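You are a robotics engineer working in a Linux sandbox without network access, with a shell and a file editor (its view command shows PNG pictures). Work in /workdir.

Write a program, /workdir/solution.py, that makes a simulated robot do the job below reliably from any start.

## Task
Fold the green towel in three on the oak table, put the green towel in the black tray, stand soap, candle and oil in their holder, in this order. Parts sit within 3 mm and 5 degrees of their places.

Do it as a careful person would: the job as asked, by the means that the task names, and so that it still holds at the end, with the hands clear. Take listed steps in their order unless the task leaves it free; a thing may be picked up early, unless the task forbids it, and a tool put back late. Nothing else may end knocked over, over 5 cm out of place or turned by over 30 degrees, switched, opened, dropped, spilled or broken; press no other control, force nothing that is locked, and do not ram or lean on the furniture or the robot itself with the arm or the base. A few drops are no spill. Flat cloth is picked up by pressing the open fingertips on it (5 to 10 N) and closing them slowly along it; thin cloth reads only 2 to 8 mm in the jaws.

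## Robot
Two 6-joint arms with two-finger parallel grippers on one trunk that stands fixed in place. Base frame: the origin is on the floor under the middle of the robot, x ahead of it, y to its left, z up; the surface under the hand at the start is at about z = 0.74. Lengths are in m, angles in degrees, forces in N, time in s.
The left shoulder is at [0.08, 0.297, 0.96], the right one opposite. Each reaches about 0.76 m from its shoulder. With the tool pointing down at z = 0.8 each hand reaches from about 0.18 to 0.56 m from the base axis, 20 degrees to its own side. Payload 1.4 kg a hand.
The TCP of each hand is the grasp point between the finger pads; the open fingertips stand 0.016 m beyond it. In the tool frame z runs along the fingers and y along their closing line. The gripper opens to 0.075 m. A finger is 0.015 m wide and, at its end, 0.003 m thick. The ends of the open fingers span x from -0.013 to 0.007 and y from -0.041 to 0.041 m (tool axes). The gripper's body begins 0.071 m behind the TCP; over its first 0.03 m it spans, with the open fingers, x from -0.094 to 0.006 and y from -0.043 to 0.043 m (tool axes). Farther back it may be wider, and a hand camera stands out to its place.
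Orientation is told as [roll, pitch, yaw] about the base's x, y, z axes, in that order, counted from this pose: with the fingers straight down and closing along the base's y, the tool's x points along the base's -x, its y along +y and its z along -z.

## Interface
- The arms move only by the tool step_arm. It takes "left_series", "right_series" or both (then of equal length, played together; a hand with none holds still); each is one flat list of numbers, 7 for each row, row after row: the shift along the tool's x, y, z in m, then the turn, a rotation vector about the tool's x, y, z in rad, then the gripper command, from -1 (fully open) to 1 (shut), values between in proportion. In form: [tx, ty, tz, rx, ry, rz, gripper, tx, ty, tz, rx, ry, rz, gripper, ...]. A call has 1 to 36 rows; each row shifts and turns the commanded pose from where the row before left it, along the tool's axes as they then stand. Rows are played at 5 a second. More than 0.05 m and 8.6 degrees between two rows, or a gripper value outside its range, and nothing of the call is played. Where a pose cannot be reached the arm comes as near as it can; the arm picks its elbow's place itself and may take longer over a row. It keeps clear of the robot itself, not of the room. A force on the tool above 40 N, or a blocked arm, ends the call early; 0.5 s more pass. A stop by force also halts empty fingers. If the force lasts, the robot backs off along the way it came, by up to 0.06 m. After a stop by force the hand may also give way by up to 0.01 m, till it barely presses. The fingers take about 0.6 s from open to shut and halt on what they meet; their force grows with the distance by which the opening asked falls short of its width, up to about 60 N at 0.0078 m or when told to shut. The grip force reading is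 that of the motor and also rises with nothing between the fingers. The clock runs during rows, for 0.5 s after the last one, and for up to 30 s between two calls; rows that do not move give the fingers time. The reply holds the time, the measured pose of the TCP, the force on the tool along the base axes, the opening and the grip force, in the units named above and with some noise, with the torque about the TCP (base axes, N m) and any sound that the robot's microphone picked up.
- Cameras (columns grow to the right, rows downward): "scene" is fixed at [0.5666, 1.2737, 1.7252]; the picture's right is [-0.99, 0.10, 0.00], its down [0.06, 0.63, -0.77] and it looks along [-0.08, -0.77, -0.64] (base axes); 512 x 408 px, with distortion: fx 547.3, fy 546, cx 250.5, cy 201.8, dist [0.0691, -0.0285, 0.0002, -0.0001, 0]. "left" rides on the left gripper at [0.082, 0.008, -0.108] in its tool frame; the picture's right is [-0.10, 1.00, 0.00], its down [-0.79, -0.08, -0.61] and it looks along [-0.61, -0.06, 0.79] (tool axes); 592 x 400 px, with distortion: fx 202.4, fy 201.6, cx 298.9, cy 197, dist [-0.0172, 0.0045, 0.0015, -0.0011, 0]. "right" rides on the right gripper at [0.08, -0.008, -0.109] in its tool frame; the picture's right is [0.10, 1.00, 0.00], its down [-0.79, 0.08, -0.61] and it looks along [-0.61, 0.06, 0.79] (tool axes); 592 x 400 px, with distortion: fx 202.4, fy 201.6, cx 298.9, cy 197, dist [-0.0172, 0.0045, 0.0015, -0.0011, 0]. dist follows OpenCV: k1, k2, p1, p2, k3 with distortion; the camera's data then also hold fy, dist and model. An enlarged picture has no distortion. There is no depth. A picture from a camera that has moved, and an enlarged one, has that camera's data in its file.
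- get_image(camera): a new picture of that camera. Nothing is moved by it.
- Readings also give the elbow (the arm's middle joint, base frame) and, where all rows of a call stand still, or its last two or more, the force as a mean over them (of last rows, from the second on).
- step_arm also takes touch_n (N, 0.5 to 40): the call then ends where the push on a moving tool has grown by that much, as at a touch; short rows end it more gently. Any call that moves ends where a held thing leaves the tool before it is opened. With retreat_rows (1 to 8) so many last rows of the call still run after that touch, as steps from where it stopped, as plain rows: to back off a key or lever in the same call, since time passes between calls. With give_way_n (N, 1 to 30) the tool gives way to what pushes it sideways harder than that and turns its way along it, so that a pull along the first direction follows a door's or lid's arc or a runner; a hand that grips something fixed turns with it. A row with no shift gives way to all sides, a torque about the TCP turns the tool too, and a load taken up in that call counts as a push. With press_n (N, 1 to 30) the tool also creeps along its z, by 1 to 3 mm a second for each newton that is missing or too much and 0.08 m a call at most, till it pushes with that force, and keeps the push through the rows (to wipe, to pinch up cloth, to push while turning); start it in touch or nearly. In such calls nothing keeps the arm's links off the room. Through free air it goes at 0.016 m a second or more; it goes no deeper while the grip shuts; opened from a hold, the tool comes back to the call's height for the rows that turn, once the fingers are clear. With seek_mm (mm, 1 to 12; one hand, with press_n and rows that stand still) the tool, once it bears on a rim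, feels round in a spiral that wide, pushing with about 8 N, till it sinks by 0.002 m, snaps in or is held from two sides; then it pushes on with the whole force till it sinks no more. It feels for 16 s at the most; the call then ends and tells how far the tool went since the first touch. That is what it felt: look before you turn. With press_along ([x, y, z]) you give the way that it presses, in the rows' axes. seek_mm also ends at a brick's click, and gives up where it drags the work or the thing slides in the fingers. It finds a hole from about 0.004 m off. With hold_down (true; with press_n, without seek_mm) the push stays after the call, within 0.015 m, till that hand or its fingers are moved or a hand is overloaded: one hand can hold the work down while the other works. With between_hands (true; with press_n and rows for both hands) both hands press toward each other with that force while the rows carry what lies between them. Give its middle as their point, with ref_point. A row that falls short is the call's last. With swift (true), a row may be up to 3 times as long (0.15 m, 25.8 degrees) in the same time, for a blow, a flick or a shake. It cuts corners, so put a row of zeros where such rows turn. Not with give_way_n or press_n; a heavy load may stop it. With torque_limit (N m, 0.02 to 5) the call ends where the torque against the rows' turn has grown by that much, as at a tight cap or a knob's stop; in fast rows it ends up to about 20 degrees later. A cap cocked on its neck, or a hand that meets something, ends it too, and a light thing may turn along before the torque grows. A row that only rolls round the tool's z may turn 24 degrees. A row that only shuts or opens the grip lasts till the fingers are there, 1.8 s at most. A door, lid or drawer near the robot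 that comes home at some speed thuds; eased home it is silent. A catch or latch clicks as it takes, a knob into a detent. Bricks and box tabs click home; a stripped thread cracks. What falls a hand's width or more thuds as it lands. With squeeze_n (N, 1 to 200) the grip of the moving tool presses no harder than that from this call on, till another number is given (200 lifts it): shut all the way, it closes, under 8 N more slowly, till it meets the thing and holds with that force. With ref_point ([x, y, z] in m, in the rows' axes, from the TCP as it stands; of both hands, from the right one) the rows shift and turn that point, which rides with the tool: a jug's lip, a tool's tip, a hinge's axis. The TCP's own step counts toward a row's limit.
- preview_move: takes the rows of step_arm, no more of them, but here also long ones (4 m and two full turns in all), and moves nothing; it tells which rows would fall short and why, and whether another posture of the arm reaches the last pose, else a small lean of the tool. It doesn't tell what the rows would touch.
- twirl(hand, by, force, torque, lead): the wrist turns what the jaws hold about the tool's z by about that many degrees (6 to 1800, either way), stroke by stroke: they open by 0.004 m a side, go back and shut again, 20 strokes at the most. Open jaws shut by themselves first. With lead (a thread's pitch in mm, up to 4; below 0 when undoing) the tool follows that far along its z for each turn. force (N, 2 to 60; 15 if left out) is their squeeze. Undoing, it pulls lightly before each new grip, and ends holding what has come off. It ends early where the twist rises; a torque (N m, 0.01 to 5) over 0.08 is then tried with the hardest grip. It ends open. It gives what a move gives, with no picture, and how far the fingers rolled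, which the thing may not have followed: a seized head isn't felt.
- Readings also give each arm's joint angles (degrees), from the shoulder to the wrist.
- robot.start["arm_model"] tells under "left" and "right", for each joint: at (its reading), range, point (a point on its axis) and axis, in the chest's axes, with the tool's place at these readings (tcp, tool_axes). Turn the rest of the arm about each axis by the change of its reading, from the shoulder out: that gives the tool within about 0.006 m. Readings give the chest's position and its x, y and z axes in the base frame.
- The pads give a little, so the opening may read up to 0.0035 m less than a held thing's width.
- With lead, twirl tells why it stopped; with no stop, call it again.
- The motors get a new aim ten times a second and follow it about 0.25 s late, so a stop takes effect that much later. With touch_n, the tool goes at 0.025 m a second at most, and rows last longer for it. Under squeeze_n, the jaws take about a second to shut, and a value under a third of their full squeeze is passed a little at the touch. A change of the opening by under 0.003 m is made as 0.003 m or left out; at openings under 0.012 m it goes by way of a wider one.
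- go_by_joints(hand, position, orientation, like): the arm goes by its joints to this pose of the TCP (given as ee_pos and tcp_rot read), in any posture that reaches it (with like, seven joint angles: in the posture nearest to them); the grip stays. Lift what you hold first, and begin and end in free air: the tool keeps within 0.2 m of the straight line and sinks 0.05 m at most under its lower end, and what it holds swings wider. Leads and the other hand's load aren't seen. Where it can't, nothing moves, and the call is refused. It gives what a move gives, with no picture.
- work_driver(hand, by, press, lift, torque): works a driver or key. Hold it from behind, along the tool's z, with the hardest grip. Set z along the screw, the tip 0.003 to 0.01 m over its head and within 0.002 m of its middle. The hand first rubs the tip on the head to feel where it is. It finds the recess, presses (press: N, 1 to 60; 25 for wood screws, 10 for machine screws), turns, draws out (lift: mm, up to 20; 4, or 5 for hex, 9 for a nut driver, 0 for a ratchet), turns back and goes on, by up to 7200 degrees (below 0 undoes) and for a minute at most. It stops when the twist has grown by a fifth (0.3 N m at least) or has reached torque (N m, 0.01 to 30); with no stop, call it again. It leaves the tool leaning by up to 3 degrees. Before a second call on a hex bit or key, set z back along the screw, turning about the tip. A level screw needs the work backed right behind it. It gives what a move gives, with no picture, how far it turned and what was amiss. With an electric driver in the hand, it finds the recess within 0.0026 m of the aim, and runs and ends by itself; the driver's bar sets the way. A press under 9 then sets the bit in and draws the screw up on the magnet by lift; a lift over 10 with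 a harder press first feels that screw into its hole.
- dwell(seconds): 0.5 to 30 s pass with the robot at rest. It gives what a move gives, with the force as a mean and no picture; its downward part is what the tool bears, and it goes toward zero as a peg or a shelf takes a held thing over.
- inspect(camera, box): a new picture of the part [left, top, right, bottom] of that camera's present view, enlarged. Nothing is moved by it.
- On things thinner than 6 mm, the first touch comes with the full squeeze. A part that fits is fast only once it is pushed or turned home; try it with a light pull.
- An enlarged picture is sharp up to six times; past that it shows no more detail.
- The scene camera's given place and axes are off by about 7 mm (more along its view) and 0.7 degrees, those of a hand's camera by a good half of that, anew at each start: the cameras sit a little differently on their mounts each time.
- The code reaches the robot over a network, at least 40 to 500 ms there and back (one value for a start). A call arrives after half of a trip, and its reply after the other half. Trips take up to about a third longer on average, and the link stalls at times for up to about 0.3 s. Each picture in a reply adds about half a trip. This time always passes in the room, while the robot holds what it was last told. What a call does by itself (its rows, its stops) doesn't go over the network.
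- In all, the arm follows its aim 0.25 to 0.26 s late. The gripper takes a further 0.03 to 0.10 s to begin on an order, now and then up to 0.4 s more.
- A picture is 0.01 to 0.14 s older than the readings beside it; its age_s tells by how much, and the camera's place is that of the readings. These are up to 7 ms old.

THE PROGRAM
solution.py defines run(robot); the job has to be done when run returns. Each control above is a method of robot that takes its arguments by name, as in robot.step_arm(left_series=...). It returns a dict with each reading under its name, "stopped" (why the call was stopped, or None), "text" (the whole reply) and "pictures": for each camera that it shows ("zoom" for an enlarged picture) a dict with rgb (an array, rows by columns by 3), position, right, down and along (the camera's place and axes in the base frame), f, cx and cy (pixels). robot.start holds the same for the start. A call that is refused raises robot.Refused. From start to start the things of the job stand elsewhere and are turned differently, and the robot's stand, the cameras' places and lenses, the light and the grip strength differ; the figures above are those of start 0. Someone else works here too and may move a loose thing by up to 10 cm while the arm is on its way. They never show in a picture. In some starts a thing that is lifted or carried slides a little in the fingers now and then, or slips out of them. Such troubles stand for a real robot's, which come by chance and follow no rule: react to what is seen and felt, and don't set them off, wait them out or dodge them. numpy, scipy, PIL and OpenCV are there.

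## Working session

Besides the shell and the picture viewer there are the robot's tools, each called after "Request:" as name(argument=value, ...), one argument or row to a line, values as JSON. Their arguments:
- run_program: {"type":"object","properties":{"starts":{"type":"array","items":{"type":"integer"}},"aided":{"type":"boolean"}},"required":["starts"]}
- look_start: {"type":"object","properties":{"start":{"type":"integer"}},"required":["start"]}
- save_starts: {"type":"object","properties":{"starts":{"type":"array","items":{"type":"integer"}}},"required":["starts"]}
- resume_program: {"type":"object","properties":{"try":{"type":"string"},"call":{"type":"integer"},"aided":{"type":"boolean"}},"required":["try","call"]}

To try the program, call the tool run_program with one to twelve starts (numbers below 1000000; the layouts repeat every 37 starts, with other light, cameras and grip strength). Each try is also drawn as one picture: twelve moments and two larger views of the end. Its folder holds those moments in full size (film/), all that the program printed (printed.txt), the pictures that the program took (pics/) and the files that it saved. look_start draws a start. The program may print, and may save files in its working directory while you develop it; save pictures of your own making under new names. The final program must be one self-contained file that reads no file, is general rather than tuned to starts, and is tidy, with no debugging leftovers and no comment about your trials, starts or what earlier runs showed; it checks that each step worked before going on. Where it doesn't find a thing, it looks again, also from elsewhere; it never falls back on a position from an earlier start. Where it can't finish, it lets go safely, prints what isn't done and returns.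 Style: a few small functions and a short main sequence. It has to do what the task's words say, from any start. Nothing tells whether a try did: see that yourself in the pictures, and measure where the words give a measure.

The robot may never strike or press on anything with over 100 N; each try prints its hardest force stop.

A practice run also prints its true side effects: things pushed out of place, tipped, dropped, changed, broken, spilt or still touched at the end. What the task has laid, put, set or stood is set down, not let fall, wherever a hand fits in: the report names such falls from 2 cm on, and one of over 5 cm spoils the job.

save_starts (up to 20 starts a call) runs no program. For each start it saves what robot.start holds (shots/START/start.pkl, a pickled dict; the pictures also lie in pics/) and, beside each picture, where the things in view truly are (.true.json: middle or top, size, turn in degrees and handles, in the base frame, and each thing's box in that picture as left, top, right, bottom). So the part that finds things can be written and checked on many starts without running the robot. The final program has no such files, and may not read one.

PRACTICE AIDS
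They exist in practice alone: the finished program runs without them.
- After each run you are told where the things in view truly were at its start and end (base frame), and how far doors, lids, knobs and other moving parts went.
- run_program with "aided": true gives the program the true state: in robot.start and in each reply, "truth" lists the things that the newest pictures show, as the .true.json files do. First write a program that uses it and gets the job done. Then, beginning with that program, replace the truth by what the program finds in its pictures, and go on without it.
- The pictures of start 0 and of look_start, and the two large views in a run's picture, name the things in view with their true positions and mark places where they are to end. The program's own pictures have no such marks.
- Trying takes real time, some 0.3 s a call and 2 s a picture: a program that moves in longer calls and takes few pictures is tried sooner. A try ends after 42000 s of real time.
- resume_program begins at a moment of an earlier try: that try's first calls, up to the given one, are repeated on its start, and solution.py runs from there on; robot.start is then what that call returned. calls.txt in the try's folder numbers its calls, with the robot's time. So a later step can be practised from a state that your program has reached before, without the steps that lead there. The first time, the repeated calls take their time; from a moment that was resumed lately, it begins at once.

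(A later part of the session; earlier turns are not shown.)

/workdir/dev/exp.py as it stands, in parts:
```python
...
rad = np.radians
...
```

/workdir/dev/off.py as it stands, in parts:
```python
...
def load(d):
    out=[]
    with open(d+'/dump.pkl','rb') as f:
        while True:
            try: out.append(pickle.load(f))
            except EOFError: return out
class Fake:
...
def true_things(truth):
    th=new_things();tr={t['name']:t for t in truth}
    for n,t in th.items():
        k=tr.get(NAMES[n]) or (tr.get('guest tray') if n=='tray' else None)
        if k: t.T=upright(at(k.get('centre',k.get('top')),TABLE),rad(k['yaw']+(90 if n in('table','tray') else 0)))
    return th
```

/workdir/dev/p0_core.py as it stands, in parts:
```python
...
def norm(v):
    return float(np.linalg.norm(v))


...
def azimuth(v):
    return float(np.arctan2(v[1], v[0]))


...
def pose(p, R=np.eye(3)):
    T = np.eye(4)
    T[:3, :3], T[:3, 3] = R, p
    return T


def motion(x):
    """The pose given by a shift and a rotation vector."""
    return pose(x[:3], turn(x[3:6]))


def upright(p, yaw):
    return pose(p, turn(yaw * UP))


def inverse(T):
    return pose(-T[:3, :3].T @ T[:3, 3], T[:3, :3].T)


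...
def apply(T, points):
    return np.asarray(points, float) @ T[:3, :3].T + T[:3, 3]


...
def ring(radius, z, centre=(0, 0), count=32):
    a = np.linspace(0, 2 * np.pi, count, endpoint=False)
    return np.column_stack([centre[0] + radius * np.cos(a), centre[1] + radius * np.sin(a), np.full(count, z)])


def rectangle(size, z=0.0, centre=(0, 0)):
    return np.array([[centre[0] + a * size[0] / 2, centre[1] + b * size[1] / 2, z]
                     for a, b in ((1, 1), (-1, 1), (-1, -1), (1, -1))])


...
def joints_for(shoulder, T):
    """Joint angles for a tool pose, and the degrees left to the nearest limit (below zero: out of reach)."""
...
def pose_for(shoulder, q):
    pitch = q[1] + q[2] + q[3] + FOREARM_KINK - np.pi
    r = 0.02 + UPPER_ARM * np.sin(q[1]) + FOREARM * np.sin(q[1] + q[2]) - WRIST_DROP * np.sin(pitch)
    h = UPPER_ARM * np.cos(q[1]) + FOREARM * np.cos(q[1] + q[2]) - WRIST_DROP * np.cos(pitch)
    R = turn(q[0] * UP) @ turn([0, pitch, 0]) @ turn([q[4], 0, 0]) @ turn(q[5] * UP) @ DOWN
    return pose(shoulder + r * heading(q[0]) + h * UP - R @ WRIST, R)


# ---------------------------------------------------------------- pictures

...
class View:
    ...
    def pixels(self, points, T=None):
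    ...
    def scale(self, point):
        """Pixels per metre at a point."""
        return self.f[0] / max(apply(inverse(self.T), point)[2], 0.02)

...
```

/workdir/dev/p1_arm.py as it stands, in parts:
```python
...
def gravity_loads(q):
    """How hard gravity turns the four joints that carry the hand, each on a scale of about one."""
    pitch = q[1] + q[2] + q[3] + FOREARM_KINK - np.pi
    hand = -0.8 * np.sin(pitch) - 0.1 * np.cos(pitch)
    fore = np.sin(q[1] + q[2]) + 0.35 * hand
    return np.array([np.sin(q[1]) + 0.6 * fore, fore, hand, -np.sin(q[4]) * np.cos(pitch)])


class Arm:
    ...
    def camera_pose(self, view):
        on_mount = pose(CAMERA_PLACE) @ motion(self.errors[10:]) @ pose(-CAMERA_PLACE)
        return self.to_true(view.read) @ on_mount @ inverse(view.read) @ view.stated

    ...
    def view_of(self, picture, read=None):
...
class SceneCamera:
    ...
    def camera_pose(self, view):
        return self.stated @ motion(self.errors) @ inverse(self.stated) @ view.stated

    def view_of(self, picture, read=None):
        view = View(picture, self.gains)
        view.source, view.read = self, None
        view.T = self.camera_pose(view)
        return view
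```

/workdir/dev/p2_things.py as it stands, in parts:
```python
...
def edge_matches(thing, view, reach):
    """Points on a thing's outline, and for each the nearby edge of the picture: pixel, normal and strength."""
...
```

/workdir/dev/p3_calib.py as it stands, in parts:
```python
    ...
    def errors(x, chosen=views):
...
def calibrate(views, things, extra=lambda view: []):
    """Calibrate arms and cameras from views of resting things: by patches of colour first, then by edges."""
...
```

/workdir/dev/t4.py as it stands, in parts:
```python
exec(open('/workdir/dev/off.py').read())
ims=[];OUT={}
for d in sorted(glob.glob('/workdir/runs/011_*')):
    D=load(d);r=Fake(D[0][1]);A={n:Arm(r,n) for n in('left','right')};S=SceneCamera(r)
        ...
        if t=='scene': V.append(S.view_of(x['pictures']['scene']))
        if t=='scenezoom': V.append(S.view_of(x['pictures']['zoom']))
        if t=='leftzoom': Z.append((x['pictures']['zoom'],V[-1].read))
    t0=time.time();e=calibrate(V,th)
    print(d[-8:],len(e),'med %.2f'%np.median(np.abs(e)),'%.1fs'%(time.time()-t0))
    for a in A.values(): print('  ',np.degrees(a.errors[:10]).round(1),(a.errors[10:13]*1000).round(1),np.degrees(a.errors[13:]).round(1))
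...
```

View /workdir/tmp/a.png

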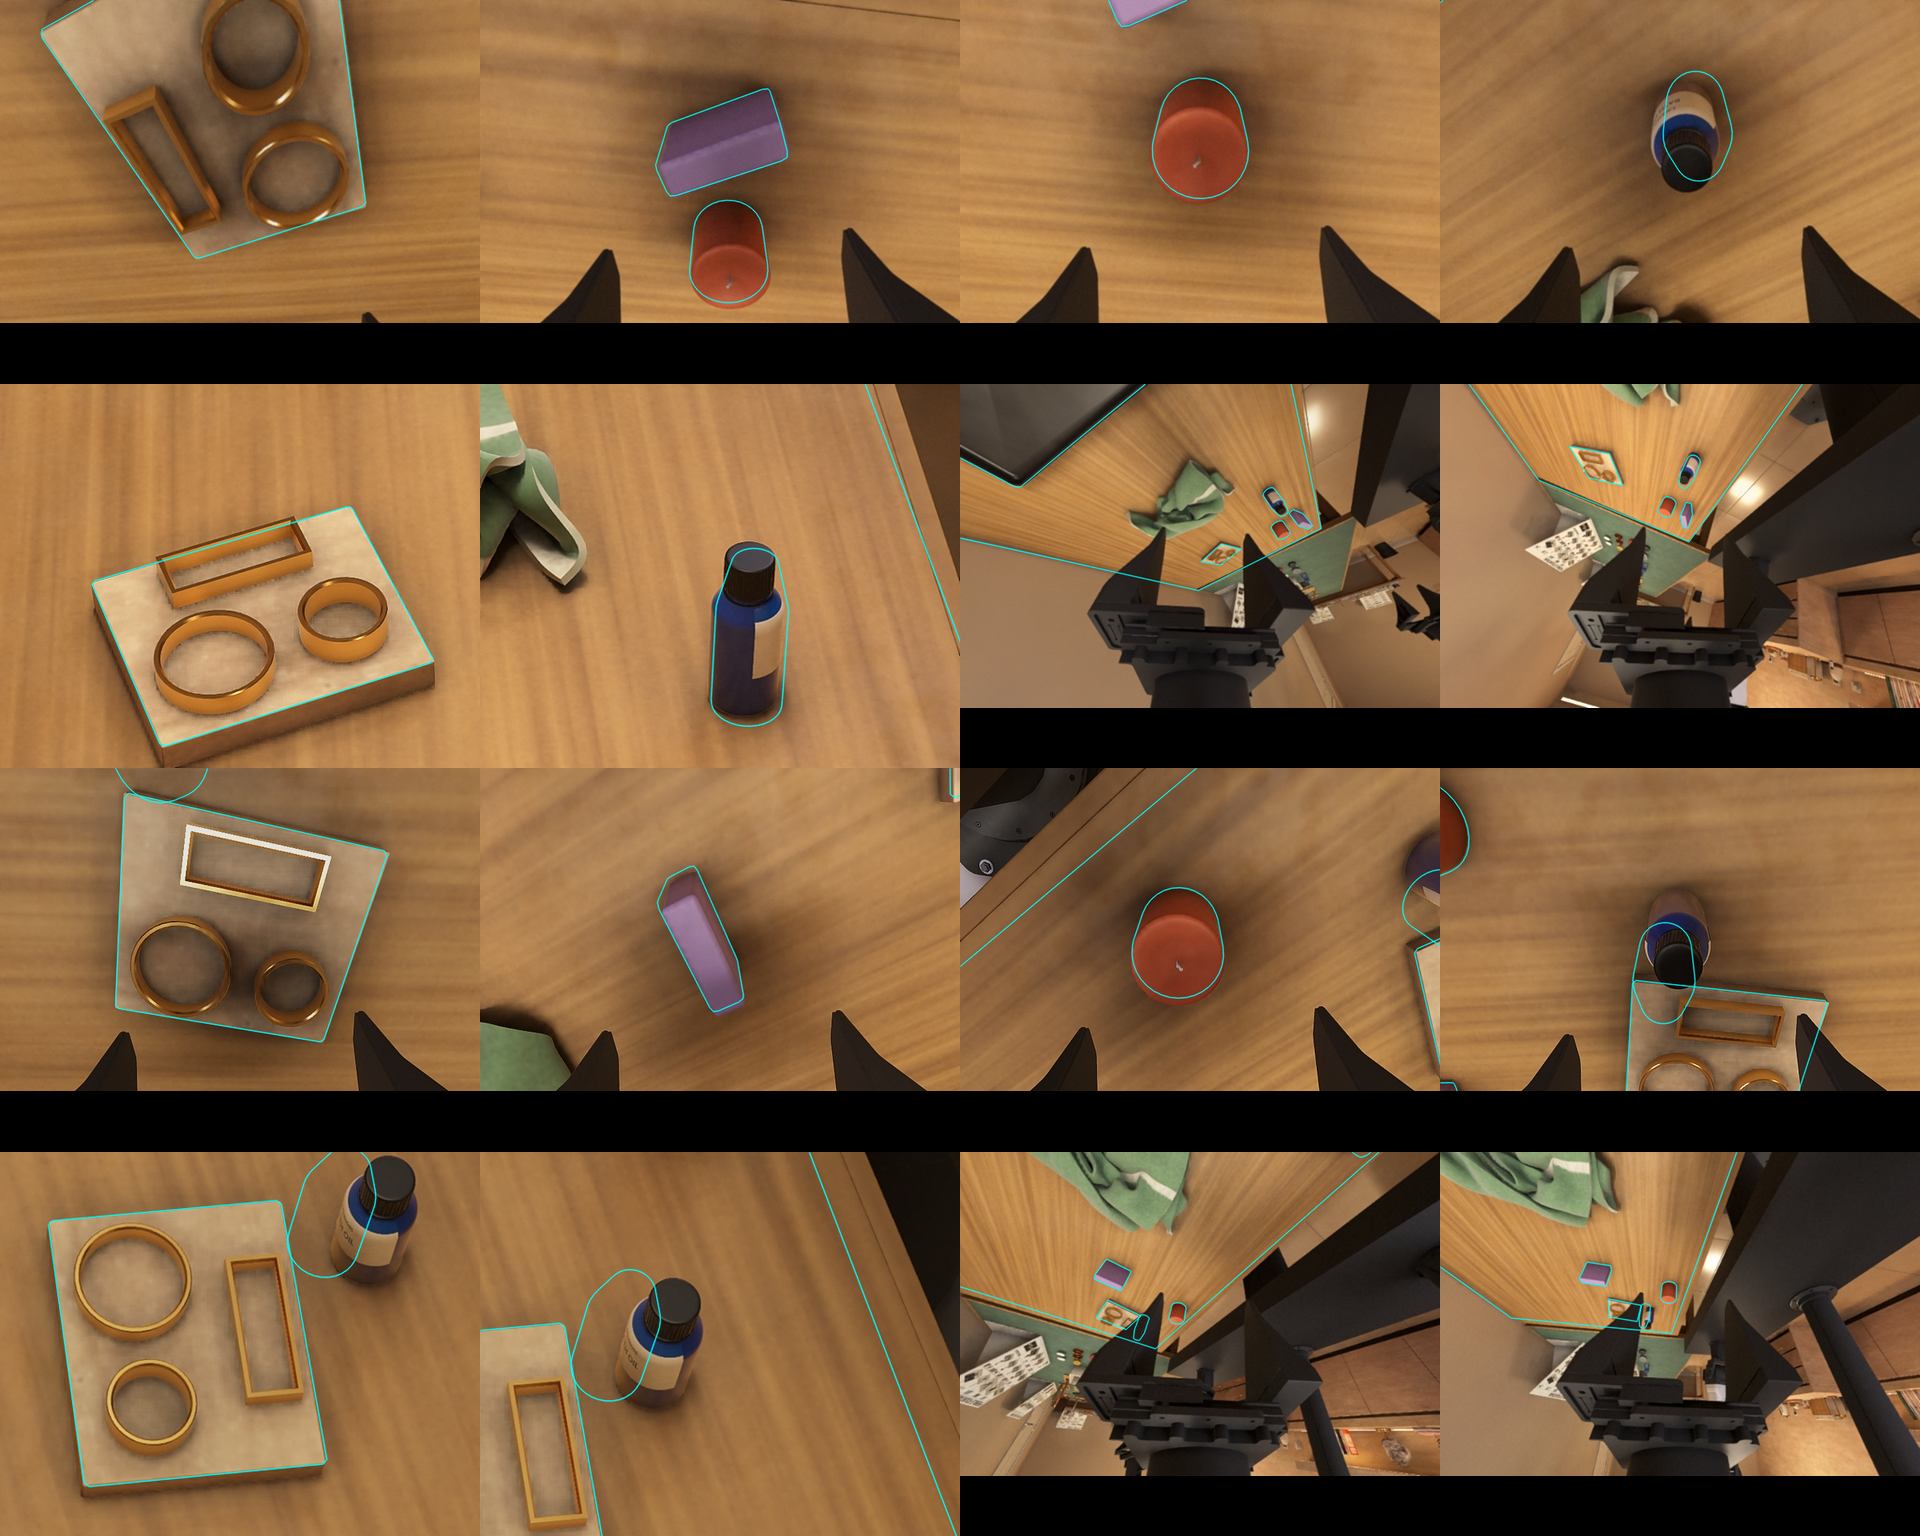

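```bash
cd /workdir && cat > dev/t5.py <<'E'
exec(open('/workdir/dev/off.py').read())
# shapes against true poses
def shapes(p):
    tw,tl,th,tz0,ch,cr,sw,st,sh,hw,hl,hp=p
    return {'tray':np.vstack([rounded((tw,tl),0.012,th),rounded((tw-tz0,tl-tz0),0.012,0.002)]),
      'candle':np.vstack([ring(cr,0.001),ring(cr,ch-0.002),ring(cr-0.002,ch)]),'soap':np.vstack(box((sw,st,sh),0.0015)),'holder':rectangle((hw,hl),hp)}
def rounded(size,r,z):
    a=np.linspace(0,2*np.pi,20,endpoint=False)+np.pi/20
    return np.column_stack([np.sign(np.cos(a))*(size[0]/2-r)+r*np.cos(a),np.sign(np.sin(a))*(size[1]/2-r)+r*np.sin(a),0*a+z])
P0=np.array([.36,.23,.020,.004,.051,.023,.06,.018,.06,.128,.109,.012])
OUT={}
for d in sorted(glob.glob('/workdir/runs/011_*')):
    D=load(d);r=Fake(D[0][1]);A={n:Arm(r,n) for n in('left','right')};S=SceneCamera(r)
    th=true_things(D[0][1]['truth']);tt=true_things(D[0][1]['truth'])
    V=[]
    for t,x in D:
        if t in A: V.append(A[t].view_of(x['pictures'][t]))
        if t=='scene': V.append(S.view_of(x['pictures']['scene']))
        if t=='scenezoom': V.append(S.view_of(x['pictures']['zoom']))
        if t=='leftzoom': V.append(A['left'].view_of(x['pictures']['zoom'],V[-1].read))
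    for n,s in shapes(P0).items(): th[n].shape=s
    calibrate(V,th)
    src=[A['left'],A['right'],S];names=['tray','candle','soap','holder'];P=P0.copy()
    lee=np.concatenate([s.leeway for s in src]+[[1e-4,1e-4,.003]]*4+[[.002]*12])
    x=np.concatenate([s.errors for s in src]+[[*(inverse(tt[n].T)@th[n].T)[:2,3],azimuth((inverse(tt[n].T)@th[n].T)[:3,0])] for n in names]+[np.zeros(12)])/lee
    def setx(x):
        v=x*lee
        for s in src: s.errors,v=np.split(v,[len(s.leeway)])
        for n in names: th[n].T=tt[n].T@upright([v[0],v[1],0],v[2]);v=v[3:]
        for n,s in shapes(P0+v).items(): th[n].shape=s
        for w in V: w.T=w.source.camera_pose(w)
    for it in range(5):
        setx(x);M=[]
        for w in V:
            for n in names:
                t=th[n];pts,found,nor,st=edge_matches(t,w,0.008 if it<3 else 0.004);k=st>0.9
                if k.sum()<5: continue
                idx=cv2.convexHull(w.pixels(apply(t.T,t.shape)).astype(np.float32),returnPoints=False)[:,0]
                W=np.zeros((0,len(t.shape)))
                rows=[]
                for a,b in zip(idx,np.roll(idx,-1)):
                    c=max(1,round(norm(t.shape[a]-t.shape[b])/(max(t.size)/25)))
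                    for i in range(c):
                        rw=np.zeros(len(t.shape));rw[a]+=1-(i+.5)/c;rw[b]+=(i+.5)/c;rows.append(rw)
                M.append((w,t,np.array(rows)[k],found[k],nor[k]))
        def f(x):
            setx(x);return np.concatenate([((w.pixels(apply(t.T,W@t.shape))-fo)*no).sum(1)/(0.002*w.f[0]+0.0004*w.scale(t.middle)) for w,t,W,fo,no in M])
        now=f(x);J=np.column_stack([(f(x+.01*e)-now)/.01 for e in np.eye(len(x))]);ch=0*x
        for _ in range(8):
            Wt=0.1*J.T/(1+((now+J@ch)/(3 if it<2 else 1))**2);ch=np.linalg.solve(Wt@J+np.eye(len(x)),-Wt@now-x)
        x+=ch
    e=f(x);print(d[-8:],len(e),'med %.2f'%np.median(np.abs(e)),((P0+(x*lee)[-12:])*1000).round(1))
    for a in A.values(): print('  ',np.degrees(a.errors[:10]).round(1),(a.errors[10:13]*1000).round(1),np.degrees(a.errors[13:]).round(1))
    print('  ',(S.errors[:3]*1000).round(),np.degrees(S.errors[3:]).round(2),{n:((th[n].T[:2,3]-tt[n].T[:2,3])*1000).round(1).tolist() for n in names})
    for v in V: v.__dict__.pop('smooth',0);v.__dict__.pop('hsv',0)
    pickle.dump((V,th,A,S),open('/workdir/tmp/cal_%s.pkl'%d.split('start')[1],'wb'))
E
rm tmp/cal.pkl; time python dev/t5.py
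```

```text
1_start0 14531 med 0.47 [359.6 228.6  14.9   0.8  55.2  22.5  58.4  17.3  60.4 128.  108.4  11.2]
   [ 0.1 -2.   1.8 -2.1 -0.2 -1.2  0.7 -0.6  0.5  0.2] [-7.5 -2.1 -1.6] [-0.  -0.4  0.1]
   [-0.4  0.6 -0.6  0.7 -0.7  0.5 -0.3  0.5  0.2 -0.6] [ 6.3 -4.2 -2.1] [-0.2  0.4  0.1]
   [-4. -4.  2.] [ 0.62 -0.23 -0.51] {'tray': [-0.0, -0.0], 'candle': [-0.1, 0.0], 'soap': [0.2, 0.2], 'holder': [-0.0, -0.1]}
_start20 13385 med 0.57 [357.3 227.7  15.2   1.2  55.3  22.7  59.2  16.7  61.  128.3 108.5   9.3]
   [ 0.5 -0.3  0.4 -1.3 -0.8  1.3  0.2 -0.2 -0.1 -0.1] [-2.9  3.2 -0.3] [-0.2  0.  -0.1]
   [-0.1  2.4 -3.3  2.6 -2.  -0.9 -0.7  0.8  0.4 -0.6] [ 4.3 -1.2  4.5] [ 0.2 -0.2  0.1]
   [ 6.  6. -8.] [ 0.32 -0.42  0.19] {'tray': [-0.0, -0.0], 'candle': [0.1, -0.0], 'soap': [0.0, -0.2], 'holder': [-0.0, 0.0]}
_start31 13370 med 0.47 [357.3 229.5  18.8   2.3  54.8  22.8  58.9  17.3  61.3 128.1 109.1  14.1]
   [ 0.1  0.4 -0.2  0.  -0.3 -1.9 -0.4 -0.4 -0.  -0.9] [-6.1  0.4 -0.6] [-0.4  0.1  0.1]
   [-0.3  0.3 -1.5  1.  -0.4 -1.7 -0.2  0.5  0.2 -0.5] [-1.8 -0.3 -7.1] [-0.3  0.1  0.1]
   [  2.   2. -10.] [-0.13  0.29  0.07] {'tray': [-0.0, -0.0], 'candle': [-0.1, 0.0], 'soap': [-0.2, -0.1], 'holder': [0.1, 0.2]}
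1_start7 13671 med 0.77 [358.5 233.2  19.1   4.8  56.5  22.5  58.7  18.   58.1 128.3 108.8  13.4]
   [ 0.6  2.9 -3.3  3.2  1.5  3.6 -1.4  0.2  1.  -3. ] [-5.3 -0.9 -1.6] [ 0.   0.6 -0.1]
   [-0.7 -0.7  0.2 -1.1  3.   0.3  0.3 -0.1  0.8  0. ] [6.1 0.8 2.7] [ 0.5 -0.6 -0. ]
   [ 3.  0. -1.] [-0.15  0.91 -0.12] {'tray': [-0.0, 0.0], 'candle': [-0.0, 0.1], 'soap': [-0.0, -0.1], 'holder': [-0.1, 0.1]}
real	1m54.436s
user	2m1.036s
sys	0m1.454s
```

```bash
cd /workdir && cat > dev/t6.py <<'E'
exec(open('/workdir/dev/off.py').read())
import matplotlib; matplotlib.use('Agg'); import matplotlib.pyplot as plt
fig,ax=plt.subplots(8,6,figsize=(19,16))
row=0
for st in (7,0,20,31):
  V,th,A,S=pickle.load(open(f'/workdir/tmp/cal_{st}.pkl','rb'))
  for a in A.values():
    a.errors[6:10]=0; 
    W=[v for v in V if v.source is a and v.f[0]<210]
    rows=[];prev=None
    for v in W:
        q=joints_for(a.shoulder,v.read)[0]
        T0=v.T.copy();x=np.zeros(6)
        for reach in (0.012,0.006,0.004):
            v.T=T0@motion(x*[.003,.003,.003,.01,.01,.01])
            M=[(t,*edge_matches(t,v,reach)) for t in map(th.get,('tray','candle','soap','holder'))]
            def f(x):
                T=T0@motion(x*[.003,.003,.003,.01,.01,.01])
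                return np.concatenate([x*1.5]+[((v.pixels(apply(t.T,p),T)-fo)*no).sum(1)[s>.9]/(0.5+0.1*reach*v.scale(t.middle)) for t,p,fo,no,s in M])
            x=optimize.least_squares(f,x,loss='cauchy').x
        T=T0@motion(x*[.003,.003,.003,.01,.01,.01])
        toolT=T@inverse(v.stated)@v.read@pose(CAMERA_PLACE)@inverse(motion(a.errors[10:]))@pose(-CAMERA_PLACE)
        dq=np.degrees(joints_for(a.shoulder,toolT)[0]-q)
        rows.append((q,dq,gravity_loads(q),0*q if prev is None else q-prev));prev=q
    q,dq,g,mv=map(np.array,zip(*rows))
    col=lambda j:np.where(mv[:,j]>0,'r','b')
    ax[row,0].scatter(np.degrees(q[:,0]),dq[:,0],c=col(0));ax[row,0].set_ylabel(f'{st} {a.name}')
    ax[row,1].scatter(g[:,2],dq[:,1:4].sum(1),c=col(3))
    ax[row,2].scatter(g[:,0],dq[:,1:4].sum(1),c=col(3))
    ax[row,3].scatter(g[:,3],dq[:,4],c=col(4))
    ax[row,4].scatter(np.degrees(q[:,5]),dq[:,5],c=col(5))
    ax[row,5].scatter(g[:,0],dq[:,1],c=col(1))
    row+=1
for k,t in enumerate(['dq1 vs q1','dpitch vs g4','dpitch vs g2','dq5 vs g5','dq6 vs q6','dq2 vs g2']): ax[0,k].set_title(t)
plt.tight_layout();plt.savefig('/workdir/tmp/a.png',dpi=85)
E
python dev/t6.py
```

```text
Traceback (most recent call last):
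  File "/workdir/dev/t6.py", line 2, in <module>
    import matplotlib; matplotlib.use('Agg'); import matplotlib.pyplot as plt
    ^^^^^^^^^^^^^^^^^
ModuleNotFoundError: No module named 'matplotlib'
```

```bash
cd /workdir && python - <<'E'
s=open('dev/t6.py').read()
s=s.replace("import matplotlib; matplotlib.use('Agg'); import matplotlib.pyplot as plt\nfig,ax=plt.subplots(8,6,figsize=(19,16))","""
IM=np.full((8*170,6*270,3),255,np.uint8)
class Ax:
    def __init__(s,r,c): s.r,s.c=r,c
    def scatter(s,x,y,c):
        x0,y0=s.c*270,s.r*170;m=np.median(y)
        cv2.rectangle(IM,(x0+2,y0+2),(x0+267,y0+167),(0,0,0))
        for k in(-1,0,1): cv2.line(IM,(x0+2,y0+85+50*k),(x0+267,y0+85+50*k),(200,200,200))
        lo,hi=x.min(),x.max()
        if lo<0<hi: cv2.line(IM,(int(x0+10-250*lo/(hi-lo)),y0),(int(x0+10-250*lo/(hi-lo)),y0+170),(200,200,200))
        for a,b,k in zip(x,y,c): cv2.circle(IM,(int(x0+10+250*(a-lo)/(hi-lo)),int(y0+85-50*np.clip(b-m,-1.6,1.6))),3,(255,0,0) if k=='r' else (0,0,255),-1)
        cv2.putText(IM,'%s %.1f..%.1f'%(['q1','pitch/g4','pitch/g2','q5/g5','q6','q2/g2'][s.c],lo,hi),(x0+5,y0+15),0,0.4,(0,0,0))
    def set_ylabel(s,t): cv2.putText(IM,t,(s.c*270+5,s.r*170+160),0,0.5,(0,0,0))
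ax={(r,c):Ax(r,c) for r in range(8) for c in range(6)}""")
s=s[:s.index('for k,t in enumerate')]+"Image.fromarray(IM).save('/workdir/tmp/a.png')\n"
open('dev/t6.py','w').write(s)
E
python dev/t6.py
```

```text
(no output)
```

View /workdir/tmp/a.png

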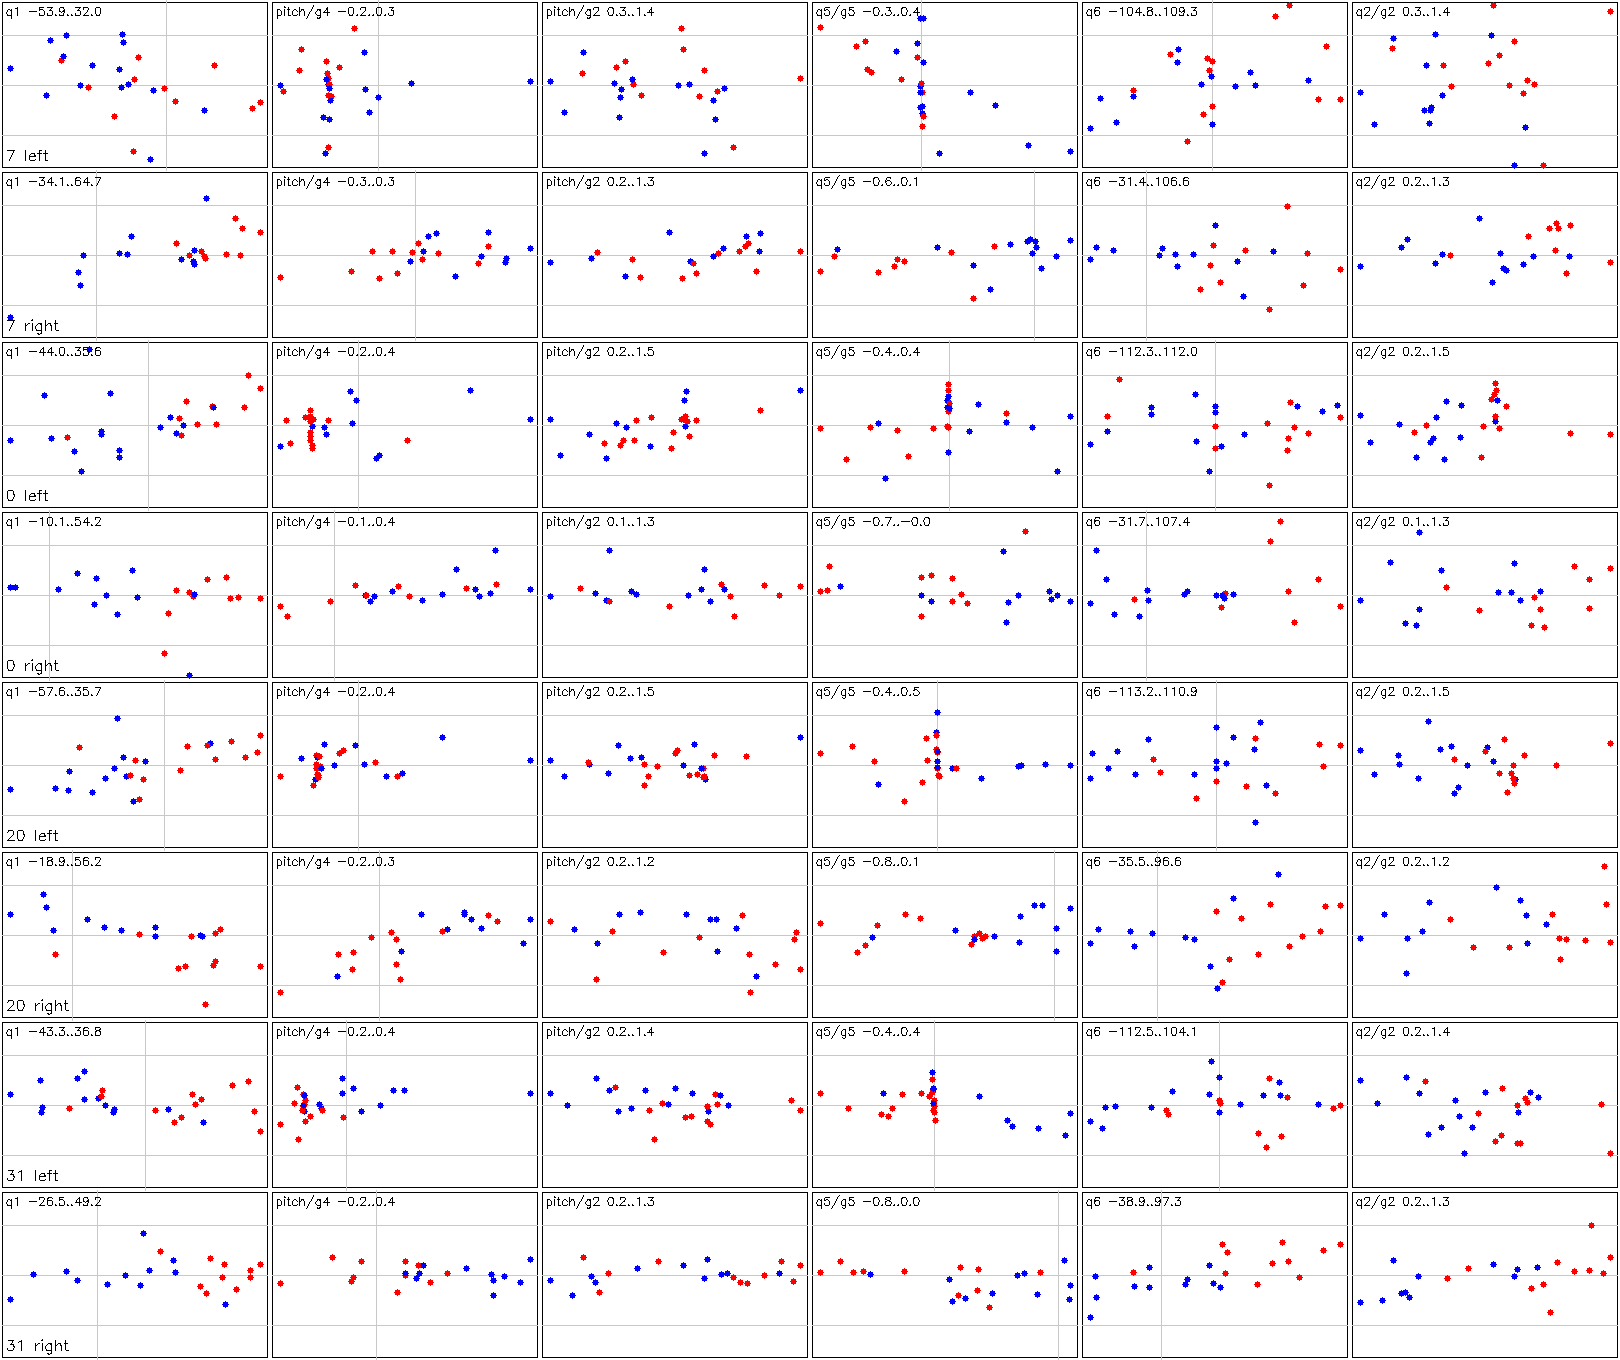

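```bash
cd /workdir && cat > dev/t7.py <<'E'
exec(open('/workdir/dev/off.py').read())
import os
SC=np.array([.003,.003,.003,.01,.01,.01])
if not os.path.exists('/workdir/tmp/pv.pkl'):
  PV={}
  for st in (7,0,20,31):
    V,th,A,S=pickle.load(open(f'/workdir/tmp/cal_{st}.pkl','rb'))
    for a in A.values():
      rows=[];prev=None
      for v in [v for v in V if v.source is a and v.f[0]<210]:
        q=joints_for(a.shoulder,v.read)[0];T0=v.T.copy();x=np.zeros(6)
        for reach in (0.015,0.008,0.004,0.004):
            v.T=T0@motion(x*SC)
            M=[(t,*edge_matches(t,v,reach)) for t in map(th.get,('tray','candle','soap','holder'))]
            def f(x):
                T=T0@motion(x*SC)
                return np.concatenate([x*.3]+[((v.pixels(apply(t.T,p),T)-fo)*no).sum(1)[s>.9]/(0.5+0.1*reach*v.scale(t.middle)) for t,p,fo,no,s in M])
            s=optimize.least_squares(f,x,loss='cauchy');x=s.x
        J=s.jac/SC;C=np.linalg.inv(0.1*J.T@J)+np.diag(np.r_[[3e-4]*3,[5e-4]*3]**2)
        rows.append((q,0*q if prev is None else np.sign(q-prev),inverse(v.read)@v.stated,T0@motion(x*SC),np.linalg.cholesky(np.linalg.inv(C)).T));prev=q
      PV[st,a.name]=(a.shoulder,rows)
  pickle.dump(PV,open('/workdir/tmp/pv.pkl','wb'))
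PV=pickle.load(open('/workdir/tmp/pv.pkl','rb'))
G={'off':rad([2.]*6),'cam':np.r_[[.004]*3,rad([.4]*3)],'sag':rad([1.]*4),'scale':rad([1.]*6),'cyc':rad([1.]*12),'tool':np.r_[[.002]*3,rad([2]*3)],'base':np.r_[[.004]*3,rad([1]*3)],'lash':rad([.3]*6),'glash':rad([.4]*2),'len':[.003]*3}
for extra in [[],['sag'],['scale'],['cyc'],['tool'],['base'],['lash'],['glash'],['sag','tool'],['sag','base'],['sag','cyc'],['sag','scale'],['sag','tool','base','cyc','lash']]:
  out=[];keys=['off','cam']+extra;lee=np.concatenate([G[k] for k in keys]);show=None
  for key,(sh,rows) in PV.items():
    def f(x):
        P={k:np.zeros(len(G[k])) for k in G};v=x*lee
        for k in keys: P[k],v=np.split(v,[len(G[k])])
        r=[]
        for q,mv,mount,T,L in rows:
            g=gravity_loads(q)
            d=P['off']+np.r_[0,P['sag']*g,0]+P['scale']*q+P['cyc'][:6]*np.sin(q)+P['cyc'][6:]*np.cos(q)+P['lash']*mv+np.r_[0,0,0,P['glash']*np.tanh(g[2:]/.05),0]
            M=pose(sh)@motion(P['base'])@pose(-sh)@pose_for(sh,q+d)@pose([0,0,-.15])@motion(P['tool'])@pose([0,0,.15])@pose(CAMERA_PLACE)@motion(P['cam'])@pose(-CAMERA_PLACE)@mount
            D=inverse(T)@M;r.append(L@np.r_[D[:3,3],cv2.Rodrigues(D[:3,:3].copy())[0][:,0]])
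        return np.r_[np.concatenate(r),x]
    x=np.zeros(len(lee));now=f(x);J=np.column_stack([(f(x+.01*e)-now)/.01 for e in np.eye(len(x))])
    for it in range(10):
        now=f(x);w=1/(1+(now/3)**2);x-=np.linalg.solve((J.T*w)@J,(J.T*w)@now)
    out.append((9*np.log1p((f(x)/3)**2)).sum())
    if key==(7,'left'): show=np.degrees(x*lee)
  print(str(extra).ljust(42),np.round(out).astype(int),show[12:].round(1)[:14])
E
time python dev/t7.py
```

```text
[]                                         [958 276 325 167 211 290 203 109] []
['sag']                                    [650 213 206 140 153 211 175  81] [-1.1  0.1  1.5 -2.8]
['scale']                                  [607 200 186 113 145 212 149  76] [-0.8 -1.1  0.2 -0.9  2.2 -0. ]
['cyc']                                    [573 193 181 100 136 187 141  70] [-0.6 -0.9 -1.4  0.7  2.1 -0.1 -1.3  1.1 -0.6  1.   0.1 -0.1]
['tool']                                   [957 272 323 165 210 289 201 108] [-0.  -0.   0.   0.1  0.2 -1.8]
['base']                                   [128  95 155  85 122 111 112  65] [ 0.8  0.  -0.4  0.  -1.4 -0. ]
['lash']                                   [800 253 285 137 168 262 167  95] [ 0.  -0.3  0.1 -0.1  0.2 -0. ]
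['glash']                                  [721 259 320 167 201 261 177 101] [ 0.7 -0.8]
['sag', 'tool']                            [648 210 205 138 152 210 173  80] [-1.1  0.1  1.5 -2.8 -0.  -0.  -0.   0.1  0.3 -1.8]
['sag', 'base']                            [104  82 124  78 103 102  94  53] [ 0.2 -0.1  1.3  0.6  0.7  0.  -0.1 -0.1 -1.6 -0. ]
['sag', 'cyc']                             [568 170 170 100 135 170 137  68] [-0.3 -0.3 -0.4 -1.4 -0.6 -0.8 -1.6  0.5  0.8 -0.  -1.3  0.9 -0.5  1. ]
['sag', 'scale']                           [599 176 177 111 144 196 147  73] [-1.3  0.1  0.6 -1.4 -0.8  0.1  0.1 -0.6  0.9 -0. ]
['sag', 'tool', 'base', 'cyc', 'lash']     [ 81  72 104  53  84  73  74  35] [ 0.  -0.   1.1  0.1 -0.  -0.  -0.   0.   0.  -1.9  0.7  0.  -0.1 -0.1]
real	0m29.526s
user	0m28.915s
sys	0m0.479s
```

```bash
cd /workdir && sed -i "s/^for extra in .*/for extra in [['base','sag'],['brot','sag'],['brot','sag','lash'],['brot','sag','scale'],['brot','sag','tool']]:/; s/'len':\[.003\]\*3/'brot':rad([1.5]*2)/; s/motion(P\['base'\])/motion(P['base']+np.r_[0,0,0,P['brot'],0])/; s/    if key==(7,'left'): show=.*/    v=x*lee;show=np.where(lee<0.0045,v*1000,np.degrees(v))\n    if len(extra)==2: print('   ',key,show.round(1))/; s/,show\[12:\].round(1)\[:14\])/)/" dev/t7.py && python dev/t7.py
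```

```text
    (7, 'left') [-0.1  1.2  0.8  2.2  1.4  4.4 -1.9 -1.4 -2.1  0.   0.  -0.1 12.5  0.4 -1.5 -0.1 -1.6 -0.   0.2 -0.1  1.3  0.6]
    (7, 'right') [-0.5  0.2 -1.1 -1.   3.1  0.2  5.1 -0.8 -0.1  0.3 -0.4  0.  -5.  -2.2 -1.1 -0.8 -0.4 -0.1  0.2  0.6  0.1 -0.3]
    (0, 'left') [ 0.1  0.2  0.3 -2.3 -0.  -1.1 -9.7 -1.8 -2.3 -0.   0.1  0.1 -6.  -1.  -0.4 -0.2 -1.1  0.   0.7  0.4  0.5  0.4]
    (0, 'right') [ 0.   0.6  0.4  0.8 -0.5  0.3  7.9 -2.9 -2.9 -0.1  0.3  0.   7.7 -1.   2.8  0.1 -0.4  0.   0.2  0.4  0.5  0.4]
    (20, 'left') [ 0.2  0.9  0.3 -1.3 -0.8  1.5 -3.5  3.7  2.  -0.1  0.1 -0.1 -3.3  1.9  1.4 -0.1 -0.5  0.   0.3 -0.3  0.5  0.4]
    (20, 'right') [ 0.4  1.  -1.3  2.5 -1.7 -1.2  6.5 -0.1  3.5  0.3 -0.5  0.   9.5 -0.1 -2.  -0.1 -0.2  0.1  0.2  0.6  0.5  0.2]
    (31, 'left') [ 0.1  0.6  0.   0.2 -0.4 -1.9 -5.5 -0.1  3.2 -0.5 -0.1  0.1  0.4 -0.6 -0.3 -0.1 -1.   0.   0.3 -0.   0.9  0.7]
    (31, 'right') [ 0.   0.1 -0.2  0.7 -0.3 -1.9  0.3  0.1 -7.7 -0.3 -0.1  0.1  3.4 -0.6  1.1 -0.2 -0.2  0.   0.2  0.1  0.6  0. ]
['base', 'sag']                            [104  82 124  78 103 102  94  53]
    (7, 'left') [ 0.3  4.4 -0.9  2.8  1.4  4.  -3.5 -1.2  4.5  0.1  0.3 -0.1 -0.2 -3.3 -0.6 -0.7  2.8  0.7]
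    (7, 'right') [-0.5 -0.8  0.  -1.2  3.1  0.2  7.1 -0.7 -2.5  0.3 -0.7  0.  -1.2  0.3  0.4  0.2 -0.1 -0.6]
    (0, 'left') [ 0.1 -2.2  2.  -2.5 -0.1 -1.2 -9.2 -1.7 -3.  -0.  -0.   0.1 -0.2 -0.1  1.3  0.   0.6  0.4]
    (0, 'right') [-0.3  1.6 -1.4  1.1 -0.6  0.5  6.8 -4.9 -2.7 -0.3  0.4  0.1  0.  -0.7 -0.1  1.   0.3  0.2]
    (20, 'left') [ 0.5 -0.3  1.2 -1.5 -0.9  1.3 -2.8  3.9 -1.2 -0.1  0.  -0.1  0.1  0.1  0.6 -0.6  0.3  0.1]
    (20, 'right') [ 0.1  2.4 -3.   2.5 -1.8 -1.   5.6 -3.   7.9 -0.  -0.4  0.1  0.  -0.9 -0.1  1.2  1.   0.3]
    (31, 'left') [ 0.   0.8 -0.1  0.2 -0.3 -1.9 -5.7 -0.2  3.7 -0.5 -0.   0.1 -0.1 -1.   0.2 -0.   1.   0.8]
    (31, 'right') [-0.2  0.5 -0.7  0.8 -0.3 -1.8 -0.5 -0.7 -6.9 -0.3 -0.1  0.1 -0.1 -0.5  0.1  0.4  0.5 -0. ]
['brot', 'sag']                            [391 117 198 117 149 170  95  63]
['brot', 'sag', 'lash']                    [371 113 196  99 142 146  86  60]
['brot', 'sag', 'scale']                   [351 103 157  93 141 158  92  57]
['brot', 'sag', 'tool']                    [389 114 197 115 148 167  92  62]
```

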